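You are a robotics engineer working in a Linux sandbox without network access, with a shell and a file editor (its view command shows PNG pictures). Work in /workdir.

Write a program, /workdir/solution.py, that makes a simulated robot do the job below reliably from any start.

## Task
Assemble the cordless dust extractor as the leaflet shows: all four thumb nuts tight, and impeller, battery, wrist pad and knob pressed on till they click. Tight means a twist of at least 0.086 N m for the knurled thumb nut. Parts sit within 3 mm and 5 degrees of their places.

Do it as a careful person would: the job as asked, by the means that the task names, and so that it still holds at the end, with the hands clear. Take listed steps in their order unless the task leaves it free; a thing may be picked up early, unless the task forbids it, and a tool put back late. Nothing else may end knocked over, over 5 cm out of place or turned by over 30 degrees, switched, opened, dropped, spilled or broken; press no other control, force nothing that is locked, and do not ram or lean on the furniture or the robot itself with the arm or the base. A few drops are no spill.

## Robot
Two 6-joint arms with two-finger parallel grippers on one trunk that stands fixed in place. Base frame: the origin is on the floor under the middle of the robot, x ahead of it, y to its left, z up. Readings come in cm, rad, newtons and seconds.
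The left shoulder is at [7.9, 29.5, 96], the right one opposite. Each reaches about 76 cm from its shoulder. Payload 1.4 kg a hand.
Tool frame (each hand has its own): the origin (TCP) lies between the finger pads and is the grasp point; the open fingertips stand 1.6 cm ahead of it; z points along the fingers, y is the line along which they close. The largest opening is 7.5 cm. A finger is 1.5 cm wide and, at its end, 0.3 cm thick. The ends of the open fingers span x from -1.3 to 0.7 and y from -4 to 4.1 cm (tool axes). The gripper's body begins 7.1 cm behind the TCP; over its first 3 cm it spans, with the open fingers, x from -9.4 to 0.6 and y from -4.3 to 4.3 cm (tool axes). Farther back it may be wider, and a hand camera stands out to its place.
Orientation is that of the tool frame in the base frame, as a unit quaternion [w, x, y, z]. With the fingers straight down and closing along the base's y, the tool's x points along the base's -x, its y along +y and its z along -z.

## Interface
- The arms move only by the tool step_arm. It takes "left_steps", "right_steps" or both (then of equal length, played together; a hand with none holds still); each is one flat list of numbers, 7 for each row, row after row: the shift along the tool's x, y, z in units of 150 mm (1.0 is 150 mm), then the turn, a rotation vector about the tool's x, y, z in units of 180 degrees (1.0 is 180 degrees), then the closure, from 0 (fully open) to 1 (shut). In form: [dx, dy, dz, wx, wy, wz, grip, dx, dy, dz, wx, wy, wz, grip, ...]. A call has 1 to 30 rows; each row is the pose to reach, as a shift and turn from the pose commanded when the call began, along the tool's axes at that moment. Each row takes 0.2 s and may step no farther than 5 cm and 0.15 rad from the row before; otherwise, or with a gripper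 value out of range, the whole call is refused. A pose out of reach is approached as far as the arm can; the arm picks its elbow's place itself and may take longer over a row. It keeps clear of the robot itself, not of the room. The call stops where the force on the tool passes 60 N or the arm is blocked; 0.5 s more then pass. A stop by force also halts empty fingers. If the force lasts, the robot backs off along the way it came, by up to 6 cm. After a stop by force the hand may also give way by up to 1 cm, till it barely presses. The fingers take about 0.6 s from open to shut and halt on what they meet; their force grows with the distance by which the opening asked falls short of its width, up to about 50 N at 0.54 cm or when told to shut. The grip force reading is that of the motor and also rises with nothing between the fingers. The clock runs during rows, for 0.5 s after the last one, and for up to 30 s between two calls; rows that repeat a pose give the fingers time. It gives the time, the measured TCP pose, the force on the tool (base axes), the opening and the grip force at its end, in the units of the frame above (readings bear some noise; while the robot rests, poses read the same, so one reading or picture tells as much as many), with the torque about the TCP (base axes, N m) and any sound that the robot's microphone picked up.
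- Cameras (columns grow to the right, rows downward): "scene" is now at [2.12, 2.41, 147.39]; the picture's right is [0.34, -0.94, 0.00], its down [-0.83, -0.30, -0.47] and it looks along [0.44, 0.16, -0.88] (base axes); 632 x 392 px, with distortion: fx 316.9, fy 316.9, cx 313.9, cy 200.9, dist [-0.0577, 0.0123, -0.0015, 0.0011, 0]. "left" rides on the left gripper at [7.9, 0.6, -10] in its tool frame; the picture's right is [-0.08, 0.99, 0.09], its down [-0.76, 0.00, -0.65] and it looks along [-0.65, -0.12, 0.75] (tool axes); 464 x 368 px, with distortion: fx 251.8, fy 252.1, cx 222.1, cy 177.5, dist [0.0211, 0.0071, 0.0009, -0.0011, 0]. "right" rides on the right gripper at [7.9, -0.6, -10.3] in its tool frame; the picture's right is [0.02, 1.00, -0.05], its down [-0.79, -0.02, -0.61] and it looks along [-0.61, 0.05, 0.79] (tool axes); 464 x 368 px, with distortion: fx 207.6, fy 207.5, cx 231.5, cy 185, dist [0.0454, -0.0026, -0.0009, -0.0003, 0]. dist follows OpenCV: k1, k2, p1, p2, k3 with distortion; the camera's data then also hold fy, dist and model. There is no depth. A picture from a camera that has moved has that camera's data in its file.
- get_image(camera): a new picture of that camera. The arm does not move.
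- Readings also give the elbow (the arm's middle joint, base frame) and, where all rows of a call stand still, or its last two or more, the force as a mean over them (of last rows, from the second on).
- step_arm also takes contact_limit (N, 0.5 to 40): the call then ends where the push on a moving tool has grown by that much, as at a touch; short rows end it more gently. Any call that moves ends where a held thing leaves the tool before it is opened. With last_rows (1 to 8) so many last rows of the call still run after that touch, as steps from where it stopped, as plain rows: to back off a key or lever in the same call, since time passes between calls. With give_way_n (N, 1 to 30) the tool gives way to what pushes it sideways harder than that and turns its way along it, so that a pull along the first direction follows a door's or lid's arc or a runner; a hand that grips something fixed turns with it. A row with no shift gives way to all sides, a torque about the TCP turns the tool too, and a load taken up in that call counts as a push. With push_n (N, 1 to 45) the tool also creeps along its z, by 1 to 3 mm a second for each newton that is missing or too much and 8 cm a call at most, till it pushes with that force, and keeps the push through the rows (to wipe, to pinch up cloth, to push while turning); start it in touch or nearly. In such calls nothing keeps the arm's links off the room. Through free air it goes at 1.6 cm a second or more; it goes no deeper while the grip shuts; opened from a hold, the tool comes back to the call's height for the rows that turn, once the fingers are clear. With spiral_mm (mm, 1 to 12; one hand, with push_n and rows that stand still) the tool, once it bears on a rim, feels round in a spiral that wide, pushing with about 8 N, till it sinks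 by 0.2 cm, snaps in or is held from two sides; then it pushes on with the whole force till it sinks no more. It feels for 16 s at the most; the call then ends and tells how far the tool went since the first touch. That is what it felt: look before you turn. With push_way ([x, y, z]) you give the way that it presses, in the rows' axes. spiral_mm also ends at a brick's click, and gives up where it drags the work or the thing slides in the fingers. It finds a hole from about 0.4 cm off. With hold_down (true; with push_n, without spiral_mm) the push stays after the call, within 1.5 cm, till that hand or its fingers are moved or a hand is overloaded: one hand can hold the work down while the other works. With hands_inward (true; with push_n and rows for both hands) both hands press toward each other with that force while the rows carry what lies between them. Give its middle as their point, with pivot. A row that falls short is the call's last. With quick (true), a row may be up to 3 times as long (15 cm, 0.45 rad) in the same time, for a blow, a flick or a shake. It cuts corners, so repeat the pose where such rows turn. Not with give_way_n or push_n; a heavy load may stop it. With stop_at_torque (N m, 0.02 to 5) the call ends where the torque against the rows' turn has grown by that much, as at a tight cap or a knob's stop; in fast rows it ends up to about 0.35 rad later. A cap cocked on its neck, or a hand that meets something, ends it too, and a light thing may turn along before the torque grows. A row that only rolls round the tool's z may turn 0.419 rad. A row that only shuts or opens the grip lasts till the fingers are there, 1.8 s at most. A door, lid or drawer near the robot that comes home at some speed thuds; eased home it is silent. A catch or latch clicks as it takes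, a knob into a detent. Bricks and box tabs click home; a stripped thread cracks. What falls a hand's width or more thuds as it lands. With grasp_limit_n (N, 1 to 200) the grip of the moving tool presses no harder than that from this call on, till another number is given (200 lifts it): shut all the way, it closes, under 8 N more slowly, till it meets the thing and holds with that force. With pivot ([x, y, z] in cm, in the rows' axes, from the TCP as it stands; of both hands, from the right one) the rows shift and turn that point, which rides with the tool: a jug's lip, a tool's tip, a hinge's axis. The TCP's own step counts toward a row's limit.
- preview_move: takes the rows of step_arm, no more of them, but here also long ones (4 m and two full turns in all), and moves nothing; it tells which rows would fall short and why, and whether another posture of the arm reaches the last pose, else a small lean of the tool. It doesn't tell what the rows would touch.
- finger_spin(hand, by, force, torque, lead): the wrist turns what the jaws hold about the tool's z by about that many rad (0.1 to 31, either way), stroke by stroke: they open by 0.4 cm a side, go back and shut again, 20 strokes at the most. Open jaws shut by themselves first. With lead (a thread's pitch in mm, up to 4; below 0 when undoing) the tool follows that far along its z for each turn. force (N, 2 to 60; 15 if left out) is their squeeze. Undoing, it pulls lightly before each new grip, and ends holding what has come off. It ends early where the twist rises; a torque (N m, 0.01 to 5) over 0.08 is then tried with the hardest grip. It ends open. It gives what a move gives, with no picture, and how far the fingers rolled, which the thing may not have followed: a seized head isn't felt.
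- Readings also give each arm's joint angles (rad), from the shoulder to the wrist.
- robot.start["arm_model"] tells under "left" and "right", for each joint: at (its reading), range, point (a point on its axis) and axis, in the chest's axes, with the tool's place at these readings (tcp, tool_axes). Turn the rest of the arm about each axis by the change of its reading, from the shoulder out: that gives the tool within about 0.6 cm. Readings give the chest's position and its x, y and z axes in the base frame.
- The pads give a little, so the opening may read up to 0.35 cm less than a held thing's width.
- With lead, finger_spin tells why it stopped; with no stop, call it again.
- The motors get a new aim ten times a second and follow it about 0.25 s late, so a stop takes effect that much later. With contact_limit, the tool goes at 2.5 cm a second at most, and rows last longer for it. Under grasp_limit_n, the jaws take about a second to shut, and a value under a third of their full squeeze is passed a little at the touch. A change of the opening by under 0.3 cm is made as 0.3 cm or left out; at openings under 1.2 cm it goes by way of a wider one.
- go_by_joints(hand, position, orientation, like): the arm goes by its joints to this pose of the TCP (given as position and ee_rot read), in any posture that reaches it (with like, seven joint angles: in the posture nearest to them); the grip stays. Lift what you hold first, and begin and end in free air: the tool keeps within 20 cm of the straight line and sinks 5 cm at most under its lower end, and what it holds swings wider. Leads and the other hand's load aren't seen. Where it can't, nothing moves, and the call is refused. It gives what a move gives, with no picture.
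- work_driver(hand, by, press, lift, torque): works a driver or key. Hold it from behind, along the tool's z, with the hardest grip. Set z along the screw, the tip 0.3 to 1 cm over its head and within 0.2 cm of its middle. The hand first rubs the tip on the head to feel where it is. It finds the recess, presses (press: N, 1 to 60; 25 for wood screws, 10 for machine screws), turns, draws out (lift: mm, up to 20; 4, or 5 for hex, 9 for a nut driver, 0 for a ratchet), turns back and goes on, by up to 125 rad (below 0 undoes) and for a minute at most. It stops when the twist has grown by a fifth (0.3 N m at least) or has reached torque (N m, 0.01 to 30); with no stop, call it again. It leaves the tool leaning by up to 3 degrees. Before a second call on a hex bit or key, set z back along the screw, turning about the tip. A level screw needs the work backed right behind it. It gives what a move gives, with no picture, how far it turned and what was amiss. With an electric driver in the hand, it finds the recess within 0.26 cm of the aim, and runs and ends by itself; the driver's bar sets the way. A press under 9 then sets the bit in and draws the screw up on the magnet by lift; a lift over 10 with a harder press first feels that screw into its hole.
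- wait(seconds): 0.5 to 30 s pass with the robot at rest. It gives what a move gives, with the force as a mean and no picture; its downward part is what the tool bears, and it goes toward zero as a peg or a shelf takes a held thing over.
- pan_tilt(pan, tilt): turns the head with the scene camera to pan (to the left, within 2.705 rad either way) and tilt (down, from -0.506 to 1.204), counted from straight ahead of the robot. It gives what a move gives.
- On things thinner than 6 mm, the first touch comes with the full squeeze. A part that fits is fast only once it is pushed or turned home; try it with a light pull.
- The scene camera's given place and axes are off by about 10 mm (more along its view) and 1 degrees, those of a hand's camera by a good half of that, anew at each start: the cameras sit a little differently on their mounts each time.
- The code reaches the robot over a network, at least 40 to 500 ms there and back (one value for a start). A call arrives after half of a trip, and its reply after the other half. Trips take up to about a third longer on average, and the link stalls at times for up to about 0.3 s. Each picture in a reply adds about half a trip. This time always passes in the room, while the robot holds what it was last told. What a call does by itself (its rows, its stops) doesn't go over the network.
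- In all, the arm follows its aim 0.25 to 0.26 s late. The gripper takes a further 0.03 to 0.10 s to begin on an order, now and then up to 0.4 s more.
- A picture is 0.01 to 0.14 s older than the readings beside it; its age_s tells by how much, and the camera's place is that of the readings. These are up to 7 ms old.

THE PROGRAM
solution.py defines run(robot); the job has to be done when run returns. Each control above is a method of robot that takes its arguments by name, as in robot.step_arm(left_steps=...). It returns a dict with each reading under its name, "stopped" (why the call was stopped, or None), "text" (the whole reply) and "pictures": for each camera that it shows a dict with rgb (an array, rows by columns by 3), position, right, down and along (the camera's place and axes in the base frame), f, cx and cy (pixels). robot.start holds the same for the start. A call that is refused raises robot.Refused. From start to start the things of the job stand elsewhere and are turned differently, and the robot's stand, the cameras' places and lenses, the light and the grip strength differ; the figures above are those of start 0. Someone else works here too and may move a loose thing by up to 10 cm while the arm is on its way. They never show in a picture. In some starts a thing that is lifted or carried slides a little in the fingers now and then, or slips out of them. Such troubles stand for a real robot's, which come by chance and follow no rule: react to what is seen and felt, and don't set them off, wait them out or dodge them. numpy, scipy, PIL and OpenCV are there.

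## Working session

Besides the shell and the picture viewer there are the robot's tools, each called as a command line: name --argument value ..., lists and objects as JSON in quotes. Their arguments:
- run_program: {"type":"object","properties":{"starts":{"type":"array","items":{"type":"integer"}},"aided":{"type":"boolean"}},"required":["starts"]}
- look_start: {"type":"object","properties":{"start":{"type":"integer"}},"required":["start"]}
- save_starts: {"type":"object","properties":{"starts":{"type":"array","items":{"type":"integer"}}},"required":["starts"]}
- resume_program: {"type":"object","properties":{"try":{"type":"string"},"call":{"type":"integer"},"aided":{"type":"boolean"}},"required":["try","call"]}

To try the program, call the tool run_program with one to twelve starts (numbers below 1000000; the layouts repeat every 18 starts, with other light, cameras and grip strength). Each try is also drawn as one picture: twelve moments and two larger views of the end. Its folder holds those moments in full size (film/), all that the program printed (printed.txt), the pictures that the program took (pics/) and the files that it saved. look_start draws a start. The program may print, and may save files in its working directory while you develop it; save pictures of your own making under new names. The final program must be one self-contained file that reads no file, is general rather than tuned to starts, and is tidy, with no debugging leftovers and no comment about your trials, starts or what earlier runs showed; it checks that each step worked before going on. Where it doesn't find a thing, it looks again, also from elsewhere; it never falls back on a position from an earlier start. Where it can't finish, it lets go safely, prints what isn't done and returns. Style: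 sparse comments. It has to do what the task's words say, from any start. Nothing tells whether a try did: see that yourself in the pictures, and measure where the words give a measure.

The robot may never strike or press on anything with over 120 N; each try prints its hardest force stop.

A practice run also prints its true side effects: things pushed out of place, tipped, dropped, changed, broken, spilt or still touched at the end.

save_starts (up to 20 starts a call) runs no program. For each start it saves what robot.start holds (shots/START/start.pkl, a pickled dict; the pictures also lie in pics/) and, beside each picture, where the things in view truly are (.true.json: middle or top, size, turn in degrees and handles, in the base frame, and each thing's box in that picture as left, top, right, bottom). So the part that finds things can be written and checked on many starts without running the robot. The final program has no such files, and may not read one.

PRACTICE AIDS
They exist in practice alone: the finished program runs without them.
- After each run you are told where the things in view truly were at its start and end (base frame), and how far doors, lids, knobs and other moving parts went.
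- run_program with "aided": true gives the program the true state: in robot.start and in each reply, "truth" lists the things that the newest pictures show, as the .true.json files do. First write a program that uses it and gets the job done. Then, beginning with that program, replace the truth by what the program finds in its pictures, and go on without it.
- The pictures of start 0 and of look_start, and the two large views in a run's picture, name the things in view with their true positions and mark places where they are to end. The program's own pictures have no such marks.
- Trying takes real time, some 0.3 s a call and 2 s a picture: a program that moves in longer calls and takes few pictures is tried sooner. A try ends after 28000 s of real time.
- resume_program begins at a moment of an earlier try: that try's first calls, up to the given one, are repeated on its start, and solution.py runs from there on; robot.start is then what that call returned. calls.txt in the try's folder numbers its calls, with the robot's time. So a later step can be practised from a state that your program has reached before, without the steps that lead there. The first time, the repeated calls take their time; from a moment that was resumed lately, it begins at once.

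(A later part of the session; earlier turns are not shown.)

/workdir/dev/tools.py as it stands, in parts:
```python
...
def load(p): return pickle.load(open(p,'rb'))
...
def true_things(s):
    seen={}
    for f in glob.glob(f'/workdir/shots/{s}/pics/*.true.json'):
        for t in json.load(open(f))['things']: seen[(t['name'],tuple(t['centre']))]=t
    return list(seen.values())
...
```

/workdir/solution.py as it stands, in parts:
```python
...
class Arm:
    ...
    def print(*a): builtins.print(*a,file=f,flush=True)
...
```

```bash
cd /workdir && cat src/c_parts.py src/d_kin.py && cat /tmp/t.py
```

```text
# ---------------------------------------------------------------- the parts, each with its origin under its middle

FAN, BAY, SHAFT = (0.0, 2.6), (-2.0, -6.2), (4.6, -6.2)
DECK, PLATE, STUD_TOP, SHAFT_TOP = 1.2, 1.7, 5.95, 2.4
HOLES = [(x, y) for x in (-3.575, 3.575) for y in (-3.575, 3.575)]
STUDS = [(FAN[0] + x, FAN[1] + y) for x, y in HOLES]


def chassis_shape():
    plate = [oblong(half, half, z, FAN) for half, z in ((5.45, DECK), (5.45, 1.56), (5.33, PLATE))]
    shape = [block(6.7, 9.2, DECK - 0.01, DECK, "light", corner=0.8, step=0.35),
             block(6.6, 9.1, 0, DECK - 0.1, corner=0.8, step=1), Solid(np.vstack(plate), "dark", step=0.3)]
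    for s in (1, -1):
        shape += [block(0.15, 2.2, DECK, 2.3, "dark", (BAY[0] + 3.65 * s, BAY[1])),
                  block(0.5, 0.3, DECK, DECK + 0.02, "brass", (-4.5, BAY[1] + 0.8 * s), marking=True)]
        shape += [block(1.2, 0.15, DECK, 2.3, "dark", (BAY[0] + 2.6 * s, BAY[1] + 2.05 * t)) for t in (1, -1)]
    return shape + [drum(0.2, PLATE, STUD_TOP, at=at, n=6) for at in STUDS] + [drum(0.3, DECK, SHAFT_TOP, at=SHAFT, n=6)]


# ---------------------------------------------------------------- kinematics

JOINT_LOW = np.array([-2.583, -1.536, 0.36, -1.536, 0.035, -2.059])
JOINT_HIGH = np.array([3.019, 2.059, 3.054, 1.536, 3.107, 2.059])
JOINT_SQUARE = np.array([0, 0, 1, 1, 1, 0]) * np.pi / 2
LINKS = np.array([[2, 0, 0], [0, 0, 26.4], [24.5, 0, 6], [0, 0, -7.4], [0, 0, 0], [-4.4, 0, -16.63]])
FINGERS_DOWN = np.diag([-1.0, 1.0, -1.0])


def shoulder(side):
    return np.array([6.0, 30.0 * side, 96.0])


def chain(side, q):
    """The tool's pose, and a point on and the direction of each joint's axis. side is 1 for the left arm."""
    own_axes = np.array([[0, 0, -side], [0, 1, 0], [0, 1, 0], [0, 1, 0], [side, 0, 0], [0, 0, side]], float)
    R, p, points, axes = np.eye(3), shoulder(side), [], []
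    for axis, angle, link in zip(own_axes, q - JOINT_SQUARE, LINKS):
        points.append(p)
        axes.append(R @ axis)
        R = R @ rot(axis * angle)
        p = p + R @ link
    return pose(R @ FINGERS_DOWN, p), np.array(points), np.array(axes)


def forward(side, q):
    return chain(side, q)[0]


def jacobian(side, q, point=None):
    T, points, axes = chain(side, q)
    return np.c_[np.cross(axes, (T[:3, 3] if point is None else point) - points), axes].T


def inverse(side, T, margin=0.0):
    """Joint angles for a tool pose, or None where a joint would come within margin of its end."""
    M = T[:3, :3] @ FINGERS_DOWN
    wrist = T[:3, 3] - M @ LINKS[5] - shoulder(side)
    heading = np.arctan2(wrist[1], wrist[0])
    M = rot_z(-heading) @ M
    pitch, sway, roll = np.arctan2(M[0, 2], M[2, 2]), -np.arcsin(np.clip(M[1, 2], -1, 1)), np.arctan2(M[1, 0], M[1, 1])
    out = np.hypot(*wrist[:2]) - LINKS[0, 0] - LINKS[3, 2] * np.sin(pitch)
    up = wrist[2] - LINKS[3, 2] * np.cos(pitch)
    upper, fore = norm(LINKS[1]), norm(LINKS[2])
    bend = (out * out + up * up - upper ** 2 - fore ** 2) / (2 * upper * fore)
    if abs(bend) > 1:
        return None
    bend = np.arccos(bend)
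    lift = np.arctan2(out, up) - np.arctan2(fore * np.sin(bend), upper + fore * np.cos(bend))
    elbow = bend + np.arctan2(LINKS[2, 2], LINKS[2, 0])
    q = np.array([-side * heading, lift, elbow, pitch - lift - elbow + np.pi, side * sway + np.pi / 2, side * roll])
    return q if (q > JOINT_LOW + margin).all() and (q < JOINT_HIGH - margin).all() else None


def read_joints(hand, side, reply):
    """The joint angles of a reply, made finer by its tool pose."""
    q = np.delete(np.asarray(reply[hand + "_joint angles"], float), 2)
    told = pose(from_quaternion(reply[hand + "_ee_rot"]), reply[hand + "_position"])
    weight = np.repeat([1 / 0.012, 1 / 0.0007], 3)
    A = np.vstack([jacobian(side, q) * weight[:, None], np.eye(6) / 0.00033])
    return q + np.linalg.lstsq(A, np.r_[gap(told, forward(side, q)) * weight, np.zeros(6)], rcond=None)[0]


class Calibration:
    """How an arm truly stands for its readings: its mount, joint zeros, sag, and the camera's mount."""

    USUAL = np.r_[0, 0, 0, 0, -0.01, 0, np.zeros(6), 0, 0.0012, 0.0005, 0.008, 0.015, 0.005, np.zeros(6)]
    SPREAD = np.r_[1.2, 1.2, 1.2, 0.005, 0.008, 0.005, 0.015, 0.02, 0.015, 0.04, 0.035, 0.04,
                   1e-4, 0.001, 0.001, 0.004, 0.01, 0.005, [0.6] * 3, [0.008] * 3]
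    UNSTEADY = np.array([1.5, 0.9, 0.8, 1.5, 1.8, 1.8]) * 1e-3

    def __init__(self, side, mount):
        self.side, self.told_mount = side, mount
        self.x, self.cov = self.USUAL.copy(), np.diag(self.SPREAD ** 2)
        self.sightings, self.finger_fits = [], []

    @property
    def mount(self):
        return nudge(self.told_mount, self.x[18:])

    def weight(self, q):
        """The torque of the arm's own weight about each joint (N m)."""
        T, points, axes = chain(self.side, q)
        middles = np.vstack([(points[1:5] + points[2:]) / 2, apply(T, [-4, 0, -11])])
        masses = np.triu(np.tile([1.47, 0.98, 0.47, 0.4, 0.7], (6, 1)), -1)
        lever = masses @ middles - masses.sum(1)[:, None] * points
        return 0.0981 * (lever[:, 0] * axes[:, 1] - lever[:, 1] * axes[:, 0])

    def tool(self, q):
        base = nudge(shift(*shoulder(self.side)), self.x[:6]) @ shift(*-shoulder(self.side))
        return base @ forward(self.side, q + self.x[6:12] + self.x[12:18] * self.weight(q))

    def joints(self, T, margin=0.0, rounds=2):
        """The readings at which the tool truly has the pose T, or None."""
        base = nudge(shift(*shoulder(self.side)), self.x[:6]) @ shift(*-shoulder(self.side))
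        true = inverse(self.side, inv(base) @ T, -0.11)
        if true is None:
            return None
        q = true - self.x[6:12]
        for _ in range(rounds):
            q = true - self.x[6:12] - self.x[12:18] * self.weight(q)
        return q if (q > JOINT_LOW + margin).all() and (q < JOINT_HIGH - margin).all() else None

    def effect(self, q, point):
        """How a thing that the camera sees at point seems to move with each parameter."""
        def about(origin):
            return np.block([[np.eye(3), np.cross(point - origin, np.eye(3))], [np.zeros((3, 3)), np.eye(3)]])
        T, J = self.tool(q), jacobian(self.side, q, point)
        camera = about((T @ self.mount)[:3, 3]) @ np.kron(np.eye(2), T[:3, :3])
        return np.hstack([about(shoulder(self.side)), J, J * self.weight(q), camera])

    def wobble(self, q, point):
        J = jacobian(self.side, q, point) * self.UNSTEADY
        return J @ J.T + np.diag([0.02 ** 2] * 3 + [0.001 ** 2] * 3)

    def doubt(self, q, point):
        """Covariance of where a thing at point is seen from these readings."""
        A = self.effect(q, point)
        return A @ self.cov @ A.T + self.wobble(q, point)

    def add(self, q, view, fit, known):
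        """Notes that a thing whose pose is known was seen as fit."""
        cov = np.linalg.inv(fit.info / 4 + spread(3, 3, 20, 20)) + self.wobble(q, known[:3, 3])
        self.sightings.append((q, inv(view.T) @ fit.T, np.linalg.inv(cov), known))

    def solve(self, rounds=3):
        for step in range(rounds):
            H = np.diag(self.SPREAD ** -2.0)
            g = H @ (self.USUAL - self.x)
            for q, seen, info, known in self.sightings:
                T = self.tool(q) @ self.mount @ seen
                A, miss = self.effect(q, T[:3, 3]), gap(known, T)
                trust = 1 / (1 + miss @ info @ miss / 30) if step else 1
                H += trust * A.T @ info @ A
                g += trust * A.T @ info @ miss
            for seen, info in self.finger_fits:
                T, A = self.mount @ seen, np.eye(6)
                A[:3, 3:] = np.cross(T[:3, 3] - self.mount[:3, 3], np.eye(3))
                H[18:, 18:] += A.T @ info @ A
                g[18:] += A.T @ info @ gap(np.eye(4), T)
            self.cov = np.linalg.inv(H)
            self.x = self.x + self.cov @ g


exec(open('/workdir/dev/tools.py').read())
P=dict(x0=.62,z0=1.5,t0=.25,f0=-.4,z1=-1.2,t1=.7,f1=-3.,i1=.05,t2=2.,i2=.2,f2=-7.,x2=.62)
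def fing(P):
    def sec(z,xa,xb,ya,yb): return [(x,y,z) for x in (xa,xb) for y in (ya,yb)]
    x1=P['x0']+(P['x2']-P['x0'])*(P['z0']-P['z1'])/(P['z0']+5.3)
    a,b,c=sec(P['z0'],P['x0'],P['f0'],0,P['t0']),sec(P['z1'],x1,P['f1'],P['i1'],P['t1']),sec(-5.3,P['x2'],P['f2'],P['i2'],P['t2'])
    return a+b,b+c
def make(P,w):
    S=[]
    for s in (1,-1):
        A,B=[(np.array(x)+[0,w/2,0])*[1,s,1] for x in fing(P)]
        S+=[Solid(A,'dark',step=.15),Solid(B,'dark',keep=lambda x,y,z:(x>0)&(z>-4.5)|(z>-2),step=.15)]
    return S
G=[]
for s in (11,7,12,6):
    D=[d for d in calset(f'008_start{s}') if d['tag']=='finger' and d['w']>1]
    for h in ('left','right'):
        c=oldcal(s,h);V=[]
        for d in D:
            if d['h']==h: v=View(d['pic']);v.T=c.mount;V.append((v,round(d['w'],1)))
        A=np.eye(6);A[:3,3:]=np.cross(-c.mount[:3,3],np.eye(3))
        G.append([V,np.eye(4),np.linalg.inv(A@c.cov[18:,18:]@A.T*2)])
free=list(P);n=len(free)+1
for it,reach in enumerate((12,10,7,5,3,2,2,2)):
    ws={w for g in G for v,w in g[0]};S={w:[make(P,w)]+[make({**P,k:P[k]+.02},w) for k in free] for w in ws}
    H=np.eye(n)*3000;H[-1,-1]*=10;gg=np.zeros(n);back=[];ms=[]
    for g in G:
        T=g[1];A=g[2]*30;a=A@gap(np.eye(4),T);B=np.zeros((6,n));C=np.zeros((n,n));c=np.zeros(n)
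        for v,w_ in g[0]:
            p,nn,pt=outline(v,S[w_][0],T);W=apply(T,p);at=v.project(W);m,tr=find_edges(v,at,nn,pt,reach)
            sl=(((v.project(W+1e-3*np.eye(3)[:,None])-at)*nn).sum(2)/1e-3).T;J=np.c_[sl,np.cross(W-T[:3,3],sl)]
            w=tr/(1+(m/(.5*reach))**2)**2;D=[]
            for s in S[w_][1:]:
                p2,n2,_=outline(v,s,T);a2=v.project(apply(T,p2))
                d,i=cKDTree(np.c_[a2,n2*12]).query(np.c_[at,nn*12]);D.append(((a2[i]-at)*nn).sum(1));w=w*(d<3.5)*(abs(D[-1])<1)*((nn*n2[i]).sum(1)>.99)
            D=np.array([x/.02 for x in D]+[np.ones(len(at))]).T
            A=A+J.T@(J*w[:,None]);B+=J.T@(D*w[:,None]);C+=D.T@(D*w[:,None]);a+=J.T@(w*m);c+=D.T@(w*m);ms.append(np.median(abs(m)))
        H+=C-B.T@np.linalg.solve(A,B);gg+=c-B.T@np.linalg.solve(A,a);back.append((A,B,a))
    d=np.linalg.solve(H,gg)*(it>0)
    for k,x in zip(free,d): P[k]+=x
    for g,(A,B,a) in zip(G,back): g[1]=nudge(g[1],np.linalg.solve(A,a-B@d))
    print(it,np.mean(ms).round(2),d[-1].round(2))
print({k:round(float(P[k]),3) for k in free})
for g in G: e=gap(g[1],np.eye(4));print(e[:3],e[3:]/DEG)
sheet([draw(g[0][k][0],[(make(P,g[0][k][1]),g[1])],s=2.6,gamma=.6,box=around(g[0][k][0],[0,0,-2],100)) for g in (G[0],G[3]) for k in (0,3,5)],3,'v/a.png')
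```

```bash
cd /workdir && cat dev/base0.py dev/tools.py dev/sheet.py
```

```text
import numpy as np, cv2, time, pickle, os
from scipy.spatial.transform import Rotation as Rot
def q2R(q): return Rot.from_quat([q[1],q[2],q[3],q[0]]).as_matrix()
def R2q(R):
    q=Rot.from_matrix(R).as_quat(); return [q[3],q[0],q[1],q[2]]
def rv(v): return Rot.from_rotvec(v).as_matrix()
def lg(R): return Rot.from_matrix(R).as_rotvec()
DOWN=np.diag([-1.,1,-1])
def ori(yaw=0,pitch=0,roll=0):
    return rv([0,0,np.radians(yaw)])@rv([0,-np.radians(pitch),0])@rv([np.radians(roll),0,0])@DOWN
LOG=[]
class Arm:
    def __init__(s,robot,name):
        s.robot=robot; s.n=name; s.r=robot.start
        s.p=np.array(s.r[name+'_position']); s.R=q2R(s.r[name+'_ee_rot']); s.g=0.
    @property
    def mp(s): return np.array(s.r[s.n+'_position'])
    @property
    def mR(s): return q2R(s.r[s.n+'_ee_rot'])
    def go(s,p=None,R=None,g=None,v=3.,w=.13,hold=0,**kw):
        p=s.p if p is None else np.array(p,float); R=s.R if R is None else R; g=s.g if g is None else g
        n=int(max(1,np.ceil(np.linalg.norm(p-s.p)/v),np.ceil(np.linalg.norm(lg(s.R.T@R))/w)))
        p0,R0=s.p,s.R; d=lg(R0.T@R)
        P=[(p0+(p-p0)*k/n,R0@rv(d*k/n)) for k in range(1,n+1)]+[(p,R)]*hold
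        while P:
            c,P=P[:30],P[30:]
            rows=[]
            for a,b in c: rows+=list(s.R.T@(a-s.p)/15)+list(lg(s.R.T@b)/np.pi)+[g]
            s.r=s.robot.step_arm(**{s.n+'_steps':[float(x) for x in rows]},**kw)
            s.p,s.R=c[-1]; s.g=g
            if s.r['stopped']: print('STOP',s.r['stopped']); break
        print(s.n,'cmd',s.p.round(2),'err',(s.mp-s.p).round(2),np.degrees(lg(s.mR@s.R.T)).round(2),'F',s.r[s.n+'_wrist_force'],'w',s.r[s.n+'_grip_width'],'t',s.r['clock'])
        return s.r
    def pic(s,tag=''):
        r=s.robot.get_image(camera=s.n); LOG.append((tag,r)); return r
def save(): pickle.dump(LOG,open('log.pkl','wb'))
LO=np.array([-2.583,-1.536,.035,-1.536,.035,-2.059]); HI=np.array([3.019,2.059,3.054,1.536,3.107,2.059])
L1=26.4; L2=np.hypot(24.5,6); A2=np.arctan2(6,24.5)
def fk(h,q):
    sg=1 if h=='left' else -1
    R=rv([0,0,-sg*q[0]]); p=np.array([6,30*sg,96.])+R@[2,0,0]
    R=R@rv([0,q[1],0]); p=p+R@[0,0,26.4]
    R=R@rv([0,q[2]-np.pi/2,0]); p=p+R@[24.5,0,6]
    R=R@rv([0,q[3]-np.pi/2,0]); p=p+R@[0,0,-7.4]
    R=R@rv([sg*(q[4]-np.pi/2),0,0])@rv([0,0,sg*q[5]])
    return p+R@[-4.4,0,-16.63],R@DOWN
def ik(h,p,R):
    sg=1 if h=='left' else -1
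    M=R@DOWN; W=p-M@[-4.4,0,-16.63]-[6,30*sg,96.]
    a=np.arctan2(W[1],W[0]); M=rv([0,0,-a])@M
    b,c,d=Rot.from_matrix(M).as_euler('YXZ')
    r=np.hypot(W[0],W[1])-2+7.4*np.sin(b); z=W[2]+7.4*np.cos(b)
    D=np.hypot(r,z)
    if D>L1+L2-.05: return None
    e=np.arccos((D*D-L1*L1-L2*L2)/(2*L1*L2))
    q1=np.arctan2(r,z)-np.arctan2(L2*np.sin(e),L1+L2*np.cos(e)); q2=e+A2
    q=np.array([-sg*a,q1,q2,b-q1-q2+np.pi,sg*c+np.pi/2,sg*d])
    return q if (q>LO).all() and (q<HI).all() else None
def goq(A,Q,g=None,**kw):
    g=A.g if g is None else g
    Q=list(Q)
    while Q:
        c,Q=Q[:30],Q[30:]; rows=[]
        for q in c:
            a,b=fk(A.n,q); rows+=list(A.R.T@(a-A.p)/15)+list(lg(A.R.T@b)/np.pi)+[g]
        A.r=A.robot.step_arm(**{A.n+'_steps':[float(x) for x in rows]},**kw); A.p,A.R,A.g=a,b,g
        if A.r['stopped']: print('STOP',A.r['stopped'])
    return A.r
def truth(r,name): return [t for t in r['truth'] if name in t['name']]
def jac(h,q):
    p,R=fk(h,q);J=np.zeros((6,6))
    for j in range(6):
        q2=np.array(q,float);q2[j]+=1e-6;p2,R2=fk(h,q2);J[:,j]=np.r_[p2-p,lg(R2@R.T)]/1e-6
    return J
def qfine(h,r):
    q=np.delete(r[h+'_joint angles'],2);p,R=fk(h,q);J=jac(h,q)
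    w=np.r_[[1/.012]*3,[1/.0007]*3]
    A=np.vstack([J*w[:,None],np.eye(6)/.00033]);b=np.r_[np.r_[r[h+'_position']-p,lg(q2R(r[h+'_ee_rot'])@R.T)]*w,np.zeros(6)]
    return q+np.linalg.lstsq(A,b,rcond=None)[0]
def tauof(h,r):
    return jac(h,qfine(h,r)).T@np.r_[np.array(r[h+'_wrist_force'])/100,r[h+'_wrist_torque']]
_out=[]
def quiet():
    global print
    import builtins
    f=open('out.txt','w')
    def print(*a): builtins.print(*a,file=f,flush=True)
def qpath(h,q0,q1,v=3.,w=.12):
    n=1
    while True:
        Q=[q0+(q1-q0)*k/n for k in range(n+1)]; P=[fk(h,q) for q in Q]
        m=max(max(np.linalg.norm(a[0]-b[0])/v,np.linalg.norm(lg(a[1].T@b[1]))/w) for a,b in zip(P,P[1:]))
        if m<=1: return Q[1:],min(p[0][2] for p in P)
        n=int(np.ceil(n*m))
import glob,pickle,json,sys,os,time
for f in sorted(glob.glob('/workdir/src/[a-y]_*.py')): exec(compile(open(f).read(),f,'exec'))
exec(open('/workdir/dev/sheet.py').read())
np.set_printoptions(suppress=True,linewidth=200,precision=3)
def load(p): return pickle.load(open(p,'rb'))
def draw(view,items=(),fits=(),s=3,box=None,others=(),text='',gamma=1.,flip=True):
    H,W=view.rgb.shape[:2]
    x0,y0,x1,y1=box if box is not None else (0,0,W,H)
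    M=np.array([[s,0,-s*x0+(s-1)/2],[0,s,-s*y0+(s-1)/2]],float)
    im=cv2.warpAffine(view.rgb[:,:,::-1],M,(int((x1-x0)*s),int((y1-y0)*s)),flags=cv2.INTER_CUBIC)
    im=(255*(np.clip(im,0,255)/255)**gamma).astype(np.uint8)
    def dot(p,c):
        q=(M@np.r_[p,1])*16
        if abs(q).max()<1e6: cv2.circle(im,(int(q[0]),int(q[1])),14,c,-1,cv2.LINE_AA,4)
    for k,(shape,T) in enumerate(items):
        p,n,_=outline(view,shape,T,others)
        for a in view.project(apply(T,p)): dot(a,[(0,255,255),(255,0,255),(255,255,0)][k%3])
    for f in fits:
        if not hasattr(f,'points'): continue
        for a,m,t in zip(view.project(apply(f.T,f.points)),f.miss,f.trust): dot(a,(0,255,0) if abs(m)<.9 and t>.2 else (0,0,255))
    if flip: im=im[::-1,::-1].copy()
    cv2.putText(im,text,(3,14),0,.5,(0,0,0),3,cv2.LINE_AA);cv2.putText(im,text,(3,14),0,.5,(0,255,255),1,cv2.LINE_AA)
    return im
def around(view,P,r):
    c=view.project(P).round().astype(int); return (c[0]-r,c[1]-r,c[0]+r,c[1]+r)
def rectify(view,T,z,hx,hy,s=40,grid=True,gamma=1.):
    xs=np.arange(-hx,hx,1/s);ys=-np.arange(-hy,hy,1/s)
    X,Y=np.meshgrid(xs,ys);im=view.sample(view.project(apply(T,np.dstack([X,Y,X*0+z]))))
    im=(255*(np.clip(im[:,:,::-1],0,255)/255)**gamma).astype(np.uint8).copy()
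    if grid:
        for x in range(-int(hx),int(hx)+1):
            for y in range(-int(hy),int(hy)+1): cv2.circle(im,(int(round((x+hx)*s)),int(round((hy-y)*s))),2 if x%5==0 and y%5==0 else 1,(0,0,255),-1)
    return im
def tpose(t): return pose(rot_z(t['yaw']*DEG),[*t['centre'][:2],t['foot_top_z'][0]])
def true_things(s):
    seen={}
    for f in glob.glob(f'/workdir/shots/{s}/pics/*.true.json'):
        for t in json.load(open(f))['things']: seen[(t['name'],tuple(t['centre']))]=t
    return list(seen.values())
def true_of(s,name): return [t for t in true_things(s) if name in t['name']]
from scipy.spatial import cKDTree
def tune(make,P,free,obs,prior,iters=4,reaches=(3,2),bias=True,verbose=True):
    """obs: list of [view,T,others]; make(P)->shape"""
    P=dict(P)
    for it in range(iters):
        S=make(P);Sk=[make({**P,k:P[k]+.02}) for k in free];n=len(free)+1
        H=np.zeros((n,n));g=np.zeros(n);ss=[]
        for o in obs:
            v,T,oth=o[:3];f=Fit(v,S,T,prior,oth,reaches,mean=o[3] if len(o)>3 else None)
            if f.count<10: continue
            o[1]=T=f.T;at=v.project(apply(T,f.points));nn=f.normal;W=apply(T,f.points)
            sl=(((v.project(W+1e-3*np.eye(3)[:,None])-at)*nn).sum(2)/1e-3).T;J=np.c_[sl,np.cross(W-T[:3,3],sl)]
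            w=f.trust/(1+(f.miss/(.35*reaches[-1]))**2)**2;D=[]
            for s in Sk:
                p2,n2,_=outline(v,s,T,oth);a2=v.project(apply(T,p2))
                d,i=cKDTree(np.c_[a2,n2*12]).query(np.c_[at,nn*12]);D.append(((a2[i]-at)*nn).sum(1));w=w*(d<3.5)*(abs(D[-1])<.8)*((nn*n2[i]).sum(1)>.999)
            D=np.array([x/.02 for x in D]+[np.ones(len(at))]).T
            A=J.T@(J*w[:,None])+prior*.3;B=J.T@(D*w[:,None]);C=D.T@(D*w[:,None])
            H+=C-B.T@np.linalg.solve(A,B);g+=D.T@(w*f.miss)-B.T@np.linalg.solve(A,J.T@(w*f.miss));ss.append((np.median(abs(f.miss)),f.share))
        H+=np.eye(n)*20;H[-1,-1]+=0 if bias else 1e9
        d=np.linalg.solve(H+np.diag(np.diag(H))*1e-4,g);d[:-1]=np.clip(d[:-1],-.2,.2)
        for k,x in zip(free,d): P[k]+=x
        if verbose: print(it,np.mean(ss,0),'bias',d[-1].round(3),{k:round(float(P[k]),3) for k in free} if it==iters-1 else np.abs(d[:-1]).max().round(3))
    return P
def calset(run):
    L=load(f'/workdir/runs/{run}/log.pkl');out=[]
    for i in range(len(L)):
        if L[i][0] in('cal','finger'):
            h,qc,r=L[i-1][1];side=1 if h=='left' else -1
            out.append(dict(tag=L[i][0],h=h,side=side,qc=qc,q=read_joints(h,side,r),w=r[h+'_grip_width'],pic=L[i][1]['pictures'][h]))
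    return out
def oldcal(s,h):
    a=load('/workdir/dev/cals.pkl')[s,h];c=Calibration(a[0],a[1]);c.x=a[2];c.cov=a[3];return c
import sys,pickle,cv2,numpy as np
def sheet(ims,cols,out):
    h=max(i.shape[0] for i in ims);w=max(i.shape[1] for i in ims)
    ims=[cv2.copyMakeBorder(i,0,h-i.shape[0],0,w-i.shape[1],0) for i in ims]
    while len(ims)%cols: ims.append(ims[0]*0)
    cv2.imwrite(out,np.vstack([np.hstack(ims[i:i+cols]) for i in range(0,len(ims),cols)]))
COL=[(200,0,0),(0,150,0),(0,0,220),(0,160,200),(200,0,200),(160,160,0),(0,0,0)]
def plot(series,title='',w=400,h=300,lines=True):
    im=np.full((h,w,3),255,np.uint8)
    X=np.concatenate([np.ravel(s[0]) for s in series]);Y=np.concatenate([np.ravel(s[1]) for s in series])
    x0,x1,y0,y1=X.min(),X.max()+1e-9,Y.min(),Y.max()+1e-9
    f=lambda x,y:(int(45+(x-x0)/(x1-x0)*(w-55)),int(h-20-(y-y0)/(y1-y0)*(h-40)))
    if y0<0<y1: cv2.line(im,f(x0,0),f(x1,0),(200,200,200))
    if x0<0<x1: cv2.line(im,f(0,y0),f(0,y1),(200,200,200))
    for k,s in enumerate(series):
        P=[f(x,y) for x,y in zip(s[0],s[1])]
        if lines: cv2.polylines(im,[np.array(P)],False,COL[k%7],1,cv2.LINE_AA)
        for p in P: cv2.circle(im,p,2,COL[k%7],-1)
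    for t,p in ((title,(50,12)),('%.3g'%y1,(0,25)),('%.3g'%y0,(0,h-20)),('%.3g'%x0,(45,h-4)),('%.3g'%x1,(w-45,h-4))): cv2.putText(im,t,p,0,.4,(0,0,0),1,cv2.LINE_AA)
    return im
```

```bash
cd /workdir && cat solution.py | tail -40; python3 -c "
exec(open('dev/tools.py').read())
L=load('runs/005_start4/log.pkl')
for i,(t,r) in enumerate(L):
    print(i,t,type(r), list(r['pictures']) if isinstance(r,dict) and 'pictures' in r else '', [x['name'] for x in r.get('truth',[])] if isinstance(r,dict) else '')
for t in true_things(4): print(t)
"
```

```text
    return q+np.linalg.lstsq(A,b,rcond=None)[0]
def tauof(h,r):
    return jac(h,qfine(h,r)).T@np.r_[np.array(r[h+'_wrist_force'])/100,r[h+'_wrist_torque']]
_out=[]
def quiet():
    global print
    import builtins
    f=open('out.txt','w')
    def print(*a): builtins.print(*a,file=f,flush=True)
def qpath(h,q0,q1,v=3.,w=.12):
    n=1
    while True:
        Q=[q0+(q1-q0)*k/n for k in range(n+1)]; P=[fk(h,q) for q in Q]
        m=max(max(np.linalg.norm(a[0]-b[0])/v,np.linalg.norm(lg(a[1].T@b[1]))/w) for a,b in zip(P,P[1:]))
        if m<=1: return Q[1:],min(p[0][2] for p in P)
        n=int(np.ceil(n*m))
def mv(A,p,O,g=None):
    q=ik(A.n,np.array(p,float),O)
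    if q is None: print('noik',p); return
    r=goq(A,qpath(A.n,ik(A.n,A.p,A.R),q)[0]+[q],g); print([ (k,v) for k,v in r.items() if 'reach' in k]); return r
def run(robot):
    quiet()
    L=Arm(robot,'left'); R=Arm(robot,'right')
    mv(R,[30,-25,92],ori(60,20)); mv(L,[33,8,86],ori(0))
    mv(R,[33,-4,92],ori(90,25))
    for yaw,g in ((0,0),(0,1),(-45,1),(-90,1),(-90,.5),(-135,.5),(0,.5),(45,.5),(75,.5)):
        r=mv(L,[33,8,86],ori(yaw),g); LOG.append(('state',r)); R.pic('side')
    mv(L,[33,10,86],ori(0),0); mv(R,[33,-14,99],ori(90,40))
    for yaw in (0,-90,75):
        r=mv(L,[33,10,86],ori(yaw)); LOG.append(('state',r)); R.pic('side')
    mv(R,[26,-48,98],ori(0))
    mv(L,[33,5,92],ori(0))
    def reach(p,O):
        hi=np.array([32,p[1],p[2]]); rows=[]
        for a,b in ((hi,O),(np.array(p),O)): rows+=list(L.R.T@(a-L.p)/15)+list(lg(L.R.T@b)/np.pi)+[0]
        return robot.preview_move(left_steps=[float(x) for x in rows])['text'][:170]
    for yaw in (0,-45,-90,-135):
        for z in (74,78,82,86): print(yaw,z,reach([12,5,z],ori(yaw)))
    for y in (20,35,50,60,70): print('y',y,reach([15,y,74],ori(0)))
    save()
0 state <class 'dict'> [] ['extractor chassis', 'rubber damper', 'rubber damper', 'rubber damper', 'rubber damper', 'fan frame', 'extractor hood', 'pleated filter', 'top grille', 'fan impeller', 'knurled thumb nut', 'knurled thumb nut', 'knurled thumb nut', 'knurled thumb nut', 'battery pack', 'wrist pad']
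1 chassis <class 'dict'> ['left'] ['extractor chassis', 'rubber damper', 'rubber damper', 'rubber damper', 'rubber damper', 'fan frame', 'extractor hood', 'pleated filter', 'top grille', 'fan impeller', 'knurled thumb nut', 'knurled thumb nut', 'knurled thumb nut', 'knurled thumb nut', 'battery pack', 'wrist pad']
2 state <class 'dict'> [] ['extractor chassis', 'rubber damper', 'rubber damper', 'rubber damper', 'rubber damper', 'fan frame', 'extractor hood', 'pleated filter', 'top grille', 'fan impeller', 'knurled thumb nut', 'knurled thumb nut', 'knurled thumb nut', 'knurled thumb nut', 'battery pack', 'wrist pad']
3 studs <class 'dict'> ['left'] ['extractor chassis', 'rubber damper', 'rubber damper', 'rubber damper', 'rubber damper', 'fan frame', 'extractor hood', 'pleated filter', 'top grille', 'fan impeller', 'knurled thumb nut', 'knurled thumb nut', 'knurled thumb nut', 'knurled thumb nut', 'battery pack', 'wrist pad']
4 state <class 'dict'> [] ['extractor chassis', 'rubber damper', 'rubber damper', 'rubber damper', 'rubber damper', 'fan frame', 'extractor hood', 'pleated filter', 'top grille', 'fan impeller', 'knurled thumb nut', 'knurled thumb nut', 'knurled thumb nut', 'knurled thumb nut', 'battery pack', 'wrist pad']
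5 cradle <class 'dict'> ['left'] ['extractor chassis', 'rubber damper', 'rubber damper', 'rubber damper', 'rubber damper', 'fan frame', 'extractor hood', 'pleated filter', 'top grille', 'fan impeller', 'knurled thumb nut', 'knurled thumb nut', 'knurled thumb nut', 'knurled thumb nut', 'battery pack', 'wrist pad']
6 state <class 'dict'> [] ['extractor chassis', 'rubber damper', 'rubber damper', 'rubber damper', 'rubber damper', 'fan frame', 'extractor hood', 'pleated filter', 'top grille', 'fan impeller', 'knurled thumb nut', 'knurled thumb nut', 'knurled thumb nut', 'knurled thumb nut', 'battery pack', 'wrist pad']
7 chassis <class 'dict'> ['left'] ['extractor chassis', 'rubber damper', 'rubber damper', 'rubber damper', 'rubber damper', 'fan frame', 'extractor hood', 'pleated filter', 'top grille', 'fan impeller', 'knurled thumb nut', 'knurled thumb nut', 'knurled thumb nut', 'knurled thumb nut', 'battery pack', 'wrist pad']
8 state <class 'dict'> [] ['extractor chassis', 'rubber damper', 'rubber damper', 'rubber damper', 'rubber damper', 'fan frame', 'extractor hood', 'pleated filter', 'top grille', 'fan impeller', 'knurled thumb nut', 'knurled thumb nut', 'knurled thumb nut', 'knurled thumb nut', 'battery pack', 'wrist pad']
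9 studs <class 'dict'> ['left'] ['extractor chassis', 'rubber damper', 'rubber damper', 'rubber damper', 'rubber damper', 'fan frame', 'extractor hood', 'pleated filter', 'top grille', 'fan impeller', 'knurled thumb nut', 'knurled thumb nut', 'knurled thumb nut', 'knurled thumb nut', 'battery pack', 'wrist pad']
10 state <class 'dict'> [] ['extractor chassis', 'rubber damper', 'rubber damper', 'rubber damper', 'rubber damper', 'fan frame', 'extractor hood', 'pleated filter', 'top grille', 'fan impeller', 'knurled thumb nut', 'knurled thumb nut', 'knurled thumb nut', 'knurled thumb nut', 'battery pack', 'wrist pad']
11 cradle <class 'dict'> ['left'] ['extractor chassis', 'rubber damper', 'rubber damper', 'rubber damper', 'rubber damper', 'fan frame', 'extractor hood', 'pleated filter', 'top grille', 'fan impeller', 'knurled thumb nut', 'knurled thumb nut', 'knurled thumb nut', 'knurled thumb nut', 'battery pack', 'wrist pad']
12 state <class 'dict'> [] ['extractor chassis', 'rubber damper', 'rubber damper', 'rubber damper', 'rubber damper', 'fan frame', 'extractor hood', 'pleated filter', 'top grille', 'fan impeller', 'knurled thumb nut', 'knurled thumb nut', 'knurled thumb nut', 'knurled thumb nut', 'battery pack', 'wrist pad']
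13 chassis <class 'dict'> ['left'] ['extractor chassis', 'rubber damper', 'rubber damper', 'rubber damper', 'rubber damper', 'fan frame', 'extractor hood', 'pleated filter', 'top grille', 'fan impeller', 'knurled thumb nut', 'knurled thumb nut', 'knurled thumb nut', 'knurled thumb nut', 'battery pack', 'wrist pad']
14 state <class 'dict'> [] ['extractor chassis', 'rubber damper', 'rubber damper', 'rubber damper', 'rubber damper', 'fan frame', 'extractor hood', 'pleated filter', 'top grille', 'fan impeller', 'knurled thumb nut', 'knurled thumb nut', 'knurled thumb nut', 'knurled thumb nut', 'battery pack', 'wrist pad']
15 studs <class 'dict'> ['left'] ['extractor chassis', 'rubber damper', 'rubber damper', 'rubber damper', 'rubber damper', 'fan frame', 'extractor hood', 'pleated filter', 'top grille', 'fan impeller', 'knurled thumb nut', 'knurled thumb nut', 'knurled thumb nut', 'knurled thumb nut', 'battery pack', 'wrist pad']
16 state <class 'dict'> [] ['extractor chassis', 'rubber damper', 'rubber damper', 'rubber damper', 'rubber damper', 'fan frame', 'extractor hood', 'pleated filter', 'top grille', 'fan impeller', 'knurled thumb nut', 'knurled thumb nut', 'knurled thumb nut', 'knurled thumb nut', 'battery pack', 'wrist pad']
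17 cradle <class 'dict'> ['left'] ['extractor chassis', 'rubber damper', 'rubber damper', 'rubber damper', 'rubber damper', 'fan frame', 'extractor hood', 'pleated filter', 'top grille', 'fan impeller', 'knurled thumb nut', 'knurled thumb nut', 'knurled thumb nut', 'knurled thumb nut', 'battery pack', 'wrist pad']
18 state <class 'dict'> [] ['extractor chassis', 'rubber damper', 'rubber damper', 'rubber damper', 'rubber damper', 'fan frame', 'extractor hood', 'pleated filter', 'top grille', 'fan impeller', 'knurled thumb nut', 'knurled thumb nut', 'knurled thumb nut', 'knurled thumb nut', 'battery pack', 'wrist pad']
19 chassis <class 'dict'> ['left'] ['extractor chassis', 'rubber damper', 'rubber damper', 'rubber damper', 'rubber damper', 'fan frame', 'extractor hood', 'pleated filter', 'top grille', 'fan impeller', 'knurled thumb nut', 'knurled thumb nut', 'knurled thumb nut', 'knurled thumb nut', 'battery pack', 'wrist pad']
20 state <class 'dict'> [] ['extractor chassis', 'rubber damper', 'rubber damper', 'rubber damper', 'rubber damper', 'fan frame', 'extractor hood', 'pleated filter', 'top grille', 'fan impeller', 'knurled thumb nut', 'knurled thumb nut', 'knurled thumb nut', 'knurled thumb nut', 'battery pack', 'wrist pad']
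21 studs <class 'dict'> ['left'] ['extractor chassis', 'rubber damper', 'rubber damper', 'rubber damper', 'rubber damper', 'fan frame', 'extractor hood', 'pleated filter', 'top grille', 'fan impeller', 'knurled thumb nut', 'knurled thumb nut', 'knurled thumb nut', 'knurled thumb nut', 'battery pack', 'wrist pad']
22 state <class 'dict'> [] ['extractor chassis', 'rubber damper', 'rubber damper', 'rubber damper', 'rubber damper', 'fan frame', 'extractor hood', 'pleated filter', 'top grille', 'fan impeller', 'knurled thumb nut', 'knurled thumb nut', 'knurled thumb nut', 'knurled thumb nut', 'battery pack', 'wrist pad']
23 cradle <class 'dict'> ['left'] ['extractor chassis', 'rubber damper', 'rubber damper', 'rubber damper', 'rubber damper', 'fan frame', 'extractor hood', 'pleated filter', 'top grille', 'fan impeller', 'knurled thumb nut', 'knurled thumb nut', 'knurled thumb nut', 'knurled thumb nut', 'battery pack', 'wrist pad']
24 state <class 'dict'> [] ['extractor chassis', 'rubber damper', 'rubber damper', 'rubber damper', 'rubber damper', 'fan frame', 'extractor hood', 'pleated filter', 'top grille', 'fan impeller', 'knurled thumb nut', 'knurled thumb nut', 'knurled thumb nut', 'knurled thumb nut', 'battery pack', 'wrist pad']
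25 frame <class 'dict'> ['left'] ['extractor chassis', 'rubber damper', 'rubber damper', 'rubber damper', 'rubber damper', 'fan frame', 'extractor hood', 'pleated filter', 'top grille', 'fan impeller', 'knurled thumb nut', 'knurled thumb nut', 'knurled thumb nut', 'knurled thumb nut', 'battery pack', 'wrist pad']
26 state <class 'dict'> [] ['extractor chassis', 'rubber damper', 'rubber damper', 'rubber damper', 'rubber damper', 'fan frame', 'extractor hood', 'pleated filter', 'top grille', 'fan impeller', 'knurled thumb nut', 'knurled thumb nut', 'knurled thumb nut', 'knurled thumb nut', 'battery pack', 'wrist pad']
27 frame <class 'dict'> ['left'] ['extractor chassis', 'rubber damper', 'rubber damper', 'rubber damper', 'rubber damper', 'fan frame', 'extractor hood', 'pleated filter', 'top grille', 'fan impeller', 'knurled thumb nut', 'knurled thumb nut', 'knurled thumb nut', 'knurled thumb nut', 'battery pack', 'wrist pad']
28 state <class 'dict'> [] ['extractor chassis', 'rubber damper', 'rubber damper', 'rubber damper', 'rubber damper', 'fan frame', 'extractor hood', 'pleated filter', 'top grille', 'fan impeller', 'knurled thumb nut', 'knurled thumb nut', 'knurled thumb nut', 'knurled thumb nut', 'battery pack', 'wrist pad']
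29 frame <class 'dict'> ['left'] ['extractor chassis', 'rubber damper', 'rubber damper', 'rubber damper', 'rubber damper', 'fan frame', 'extractor hood', 'pleated filter', 'top grille', 'fan impeller', 'knurled thumb nut', 'knurled thumb nut', 'knurled thumb nut', 'knurled thumb nut', 'battery pack', 'wrist pad']
30 state <class 'dict'> [] ['extractor chassis', 'rubber damper', 'rubber damper', 'rubber damper', 'rubber damper', 'fan frame', 'extractor hood', 'pleated filter', 'top grille', 'fan impeller', 'knurled thumb nut', 'knurled thumb nut', 'knurled thumb nut', 'knurled thumb nut', 'battery pack', 'wrist pad']
31 imp <class 'dict'> ['left'] ['extractor chassis', 'rubber damper', 'rubber damper', 'rubber damper', 'rubber damper', 'fan frame', 'extractor hood', 'pleated filter', 'top grille', 'fan impeller', 'knurled thumb nut', 'knurled thumb nut', 'knurled thumb nut', 'knurled thumb nut', 'battery pack', 'wrist pad']
32 state <class 'dict'> [] ['extractor chassis', 'rubber damper', 'rubber damper', 'rubber damper', 'rubber damper', 'fan frame', 'extractor hood', 'pleated filter', 'top grille', 'fan impeller', 'knurled thumb nut', 'knurled thumb nut', 'knurled thumb nut', 'knurled thumb nut', 'battery pack', 'wrist pad']
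33 hood <class 'dict'> ['left'] ['extractor chassis', 'rubber damper', 'rubber damper', 'rubber damper', 'rubber damper', 'fan frame', 'extractor hood', 'pleated filter', 'top grille', 'fan impeller', 'knurled thumb nut', 'knurled thumb nut', 'knurled thumb nut', 'knurled thumb nut', 'battery pack', 'wrist pad']
34 state <class 'dict'> [] ['extractor chassis', 'rubber damper', 'rubber damper', 'rubber damper', 'rubber damper', 'fan frame', 'extractor hood', 'pleated filter', 'top grille', 'fan impeller', 'knurled thumb nut', 'knurled thumb nut', 'knurled thumb nut', 'knurled thumb nut', 'battery pack', 'wrist pad']
35 bat <class 'dict'> ['left'] ['extractor chassis', 'rubber damper', 'rubber damper', 'rubber damper', 'rubber damper', 'fan frame', 'extractor hood', 'pleated filter', 'top grille', 'fan impeller', 'knurled thumb nut', 'knurled thumb nut', 'knurled thumb nut', 'knurled thumb nut', 'battery pack', 'wrist pad']
36 state <class 'dict'> [] ['extractor chassis', 'rubber damper', 'rubber damper', 'rubber damper', 'rubber damper', 'fan frame', 'extractor hood', 'pleated filter', 'top grille', 'fan impeller', 'knurled thumb nut', 'knurled thumb nut', 'knurled thumb nut', 'knurled thumb nut', 'battery pack', 'wrist pad']
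37 imp <class 'dict'> ['left'] ['extractor chassis', 'rubber damper', 'rubber damper', 'rubber damper', 'rubber damper', 'fan frame', 'extractor hood', 'pleated filter', 'top grille', 'fan impeller', 'knurled thumb nut', 'knurled thumb nut', 'knurled thumb nut', 'knurled thumb nut', 'battery pack', 'wrist pad']
38 state <class 'dict'> [] ['extractor chassis', 'rubber damper', 'rubber damper', 'rubber damper', 'rubber damper', 'fan frame', 'extractor hood', 'pleated filter', 'top grille', 'fan impeller', 'knurled thumb nut', 'knurled thumb nut', 'knurled thumb nut', 'knurled thumb nut', 'battery pack', 'wrist pad']
39 hood <class 'dict'> ['left'] ['extractor chassis', 'rubber damper', 'rubber damper', 'rubber damper', 'rubber damper', 'fan frame', 'extractor hood', 'pleated filter', 'top grille', 'fan impeller', 'knurled thumb nut', 'knurled thumb nut', 'knurled thumb nut', 'knurled thumb nut', 'battery pack', 'wrist pad']
40 state <class 'dict'> [] ['extractor chassis', 'rubber damper', 'rubber damper', 'rubber damper', 'rubber damper', 'fan frame', 'extractor hood', 'pleated filter', 'top grille', 'fan impeller', 'knurled thumb nut', 'knurled thumb nut', 'knurled thumb nut', 'knurled thumb nut', 'battery pack', 'wrist pad']
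41 bat <class 'dict'> ['left'] ['extractor chassis', 'rubber damper', 'rubber damper', 'rubber damper', 'rubber damper', 'fan frame', 'extractor hood', 'pleated filter', 'top grille', 'fan impeller', 'knurled thumb nut', 'knurled thumb nut', 'knurled thumb nut', 'knurled thumb nut', 'battery pack', 'wrist pad']
42 state <class 'dict'> [] ['extractor chassis', 'rubber damper', 'rubber damper', 'rubber damper', 'rubber damper', 'fan frame', 'extractor hood', 'pleated filter', 'top grille', 'fan impeller', 'knurled thumb nut', 'knurled thumb nut', 'knurled thumb nut', 'knurled thumb nut', 'battery pack', 'wrist pad']
43 filter <class 'dict'> ['right'] ['extractor chassis', 'rubber damper', 'rubber damper', 'rubber damper', 'rubber damper', 'fan frame', 'extractor hood', 'pleated filter', 'top grille', 'fan impeller', 'knurled thumb nut', 'knurled thumb nut', 'knurled thumb nut', 'knurled thumb nut', 'battery pack', 'wrist pad']
44 state <class 'dict'> [] ['extractor chassis', 'rubber damper', 'rubber damper', 'rubber damper', 'rubber damper', 'fan frame', 'extractor hood', 'pleated filter', 'top grille', 'fan impeller', 'knurled thumb nut', 'knurled thumb nut', 'knurled thumb nut', 'knurled thumb nut', 'battery pack', 'wrist pad']
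45 grille <class 'dict'> ['right'] ['extractor chassis', 'rubber damper', 'rubber damper', 'rubber damper', 'rubber damper', 'fan frame', 'extractor hood', 'pleated filter', 'top grille', 'fan impeller', 'knurled thumb nut', 'knurled thumb nut', 'knurled thumb nut', 'knurled thumb nut', 'battery pack', 'wrist pad']
46 state <class 'dict'> [] ['extractor chassis', 'rubber damper', 'rubber damper', 'rubber damper', 'rubber damper', 'fan frame', 'extractor hood', 'pleated filter', 'top grille', 'fan impeller', 'knurled thumb nut', 'knurled thumb nut', 'knurled thumb nut', 'knurled thumb nut', 'battery pack', 'wrist pad']
47 pad <class 'dict'> ['right'] ['extractor chassis', 'rubber damper', 'rubber damper', 'rubber damper', 'rubber damper', 'fan frame', 'extractor hood', 'pleated filter', 'top grille', 'fan impeller', 'knurled thumb nut', 'knurled thumb nut', 'knurled thumb nut', 'knurled thumb nut', 'battery pack', 'wrist pad']
48 state <class 'dict'> [] ['extractor chassis', 'rubber damper', 'rubber damper', 'rubber damper', 'rubber damper', 'fan frame', 'extractor hood', 'pleated filter', 'top grille', 'fan impeller', 'knurled thumb nut', 'knurled thumb nut', 'knurled thumb nut', 'knurled thumb nut', 'battery pack', 'wrist pad']
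49 nut <class 'dict'> ['right'] ['extractor chassis', 'rubber damper', 'rubber damper', 'rubber damper', 'rubber damper', 'fan frame', 'extractor hood', 'pleated filter', 'top grille', 'fan impeller', 'knurled thumb nut', 'knurled thumb nut', 'knurled thumb nut', 'knurled thumb nut', 'battery pack', 'wrist pad']
50 state <class 'dict'> [] ['extractor chassis', 'rubber damper', 'rubber damper', 'rubber damper', 'rubber damper', 'fan frame', 'extractor hood', 'pleated filter', 'top grille', 'fan impeller', 'knurled thumb nut', 'knurled thumb nut', 'knurled thumb nut', 'knurled thumb nut', 'battery pack', 'wrist pad']
51 knob <class 'dict'> ['right'] ['extractor chassis', 'rubber damper', 'rubber damper', 'rubber damper', 'rubber damper', 'fan frame', 'extractor hood', 'pleated filter', 'top grille', 'fan impeller', 'knurled thumb nut', 'knurled thumb nut', 'knurled thumb nut', 'knurled thumb nut', 'battery pack', 'wrist pad']
52 state <class 'dict'> [] ['extractor chassis', 'rubber damper', 'rubber damper', 'rubber damper', 'rubber damper', 'fan frame', 'extractor hood', 'pleated filter', 'top grille', 'fan impeller', 'knurled thumb nut', 'knurled thumb nut', 'knurled thumb nut', 'knurled thumb nut', 'battery pack', 'wrist pad']
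53 filter <class 'dict'> ['right'] ['extractor chassis', 'rubber damper', 'rubber damper', 'rubber damper', 'rubber damper', 'fan frame', 'extractor hood', 'pleated filter', 'top grille', 'fan impeller', 'knurled thumb nut', 'knurled thumb nut', 'knurled thumb nut', 'knurled thumb nut', 'battery pack', 'wrist pad']
54 state <class 'dict'> [] ['extractor chassis', 'rubber damper', 'rubber damper', 'rubber damper', 'rubber damper', 'fan frame', 'extractor hood', 'pleated filter', 'top grille', 'fan impeller', 'knurled thumb nut', 'knurled thumb nut', 'knurled thumb nut', 'knurled thumb nut', 'battery pack', 'wrist pad']
55 grille <class 'dict'> ['right'] ['extractor chassis', 'rubber damper', 'rubber damper', 'rubber damper', 'rubber damper', 'fan frame', 'extractor hood', 'pleated filter', 'top grille', 'fan impeller', 'knurled thumb nut', 'knurled thumb nut', 'knurled thumb nut', 'knurled thumb nut', 'battery pack', 'wrist pad']
56 state <class 'dict'> [] ['extractor chassis', 'rubber damper', 'rubber damper', 'rubber damper', 'rubber damper', 'fan frame', 'extractor hood', 'pleated filter', 'top grille', 'fan impeller', 'knurled thumb nut', 'knurled thumb nut', 'knurled thumb nut', 'knurled thumb nut', 'battery pack', 'wrist pad']
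57 pad <class 'dict'> ['right'] ['extractor chassis', 'rubber damper', 'rubber damper', 'rubber damper', 'rubber damper', 'fan frame', 'extractor hood', 'pleated filter', 'top grille', 'fan impeller', 'knurled thumb nut', 'knurled thumb nut', 'knurled thumb nut', 'knurled thumb nut', 'battery pack', 'wrist pad']
58 state <class 'dict'> [] ['extractor chassis', 'rubber damper', 'rubber damper', 'rubber damper', 'rubber damper', 'fan frame', 'extractor hood', 'pleated filter', 'top grille', 'fan impeller', 'knurled thumb nut', 'knurled thumb nut', 'knurled thumb nut', 'knurled thumb nut', 'battery pack', 'wrist pad']
59 nut <class 'dict'> ['right'] ['extractor chassis', 'rubber damper', 'rubber damper', 'rubber damper', 'rubber damper', 'fan frame', 'extractor hood', 'pleated filter', 'top grille', 'fan impeller', 'knurled thumb nut', 'knurled thumb nut', 'knurled thumb nut', 'knurled thumb nut', 'battery pack', 'wrist pad']
60 state <class 'dict'> [] ['extractor chassis', 'rubber damper', 'rubber damper', 'rubber damper', 'rubber damper', 'fan frame', 'extractor hood', 'pleated filter', 'top grille', 'fan impeller', 'knurled thumb nut', 'knurled thumb nut', 'knurled thumb nut', 'knurled thumb nut', 'battery pack', 'wrist pad']
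61 knob <class 'dict'> ['right'] ['extractor chassis', 'rubber damper', 'rubber damper', 'rubber damper', 'rubber damper', 'fan frame', 'extractor hood', 'pleated filter', 'top grille', 'fan impeller', 'knurled thumb nut', 'knurled thumb nut', 'knurled thumb nut', 'knurled thumb nut', 'battery pack', 'wrist pad']
{'name': 'extractor chassis', 'centre': [34.2, 5.1, 77.3], 'size': [13.4, 18.4, 6.0], 'yaw': 89.0, 'tilt': 0, 'foot_top_z': [74.3, 80.2], 'box': [103, 76, 229, 211]}
{'name': 'rubber damper', 'centre': [40.6, 39.7, 74.8], 'size': [1.4, 1.4, 1.0], 'yaw': -140.0, 'tilt': 0, 'foot_top_z': [74.3, 75.3], 'box': [419, 165, 431, 173]}
{'name': 'rubber damper', 'centre': [37.0, 41.1, 73.9], 'size': [1.4, 1.4, 1.0], 'yaw': 75.0, 'tilt': 0, 'foot_top_z': [73.4, 74.4], 'box': [431, 137, 444, 149]}
{'name': 'rubber damper', 'centre': [19.3, 18.6, 73.9], 'size': [1.4, 1.4, 1.0], 'yaw': 134.0, 'tilt': 0, 'foot_top_z': [73.4, 74.4], 'box': [257, -1, 271, 16]}
{'name': 'rubber damper', 'centre': [19.5, 14.1, 73.9], 'size': [1.4, 1.4, 1.0], 'yaw': 136.0, 'tilt': 0, 'foot_top_z': [73.4, 74.4], 'box': [216, 8, 230, 25]}
{'name': 'fan frame', 'centre': [41.9, 19.5, 75.5], 'size': [8.1, 8.1, 2.5], 'yaw': 168.0, 'tilt': 0, 'foot_top_z': [74.3, 76.8], 'box': [250, 163, 315, 221]}
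{'name': 'extractor hood', 'centre': [43.9, 31.3, 78.5], 'size': [11.6, 11.6, 8.4], 'yaw': 87.0, 'tilt': 0, 'foot_top_z': [74.3, 82.7], 'box': [318, 156, 449, 262]}
{'name': 'pleated filter', 'centre': [44.9, -12.7, 75.4], 'size': [10.8, 10.8, 2.2], 'yaw': -74.0, 'tilt': 0, 'foot_top_z': [74.3, 76.5], 'box': [38, 184, 134, 252]}
{'name': 'top grille', 'centre': [41.7, -30.0, 75.3], 'size': [11.6, 11.6, 2.1], 'yaw': 89.0, 'tilt': 0, 'foot_top_z': [74.3, 76.4], 'box': [-4, 185, 31, 242]}
{'name': 'fan impeller', 'centre': [29.2, 23.4, 75.9], 'size': [7.2, 7.2, 3.2], 'yaw': 67.0, 'tilt': 1, 'foot_top_z': [74.3, 77.5], 'box': [278, 67, 341, 132]}
{'name': 'knurled thumb nut', 'centre': [22.7, -9.4, 74.9], 'size': [1.8, 1.7, 1.3], 'yaw': -133.0, 'tilt': 0, 'foot_top_z': [74.3, 75.6], 'box': [20, 67, 42, 84]}
{'name': 'knurled thumb nut', 'centre': [20.5, -36.7, 74.9], 'size': [1.8, 1.7, 1.3], 'yaw': 82.0, 'tilt': 0, 'foot_top_z': [74.3, 75.6]}
{'name': 'knurled thumb nut', 'centre': [28.0, -27.4, 74.9], 'size': [1.8, 1.7, 1.3], 'yaw': -20.0, 'tilt': 0, 'foot_top_z': [74.3, 75.6]}
{'name': 'knurled thumb nut', 'centre': [20.9, -33.4, 74.9], 'size': [1.8, 1.7, 1.3], 'yaw': 106.0, 'tilt': 0, 'foot_top_z': [74.3, 75.6]}
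{'name': 'battery pack', 'centre': [22.9, 35.9, 75.2], 'size': [6.9, 3.7, 1.9], 'yaw': -65.0, 'tilt': 0, 'foot_top_z': [74.3, 76.2], 'box': [394, -8, 477, 60]}
{'name': 'wrist pad', 'centre': [29.9, -33.9, 76.0], 'size': [8.3, 5.1, 3.5], 'yaw': 51.0, 'tilt': 0, 'foot_top_z': [74.3, 77.8]}
```

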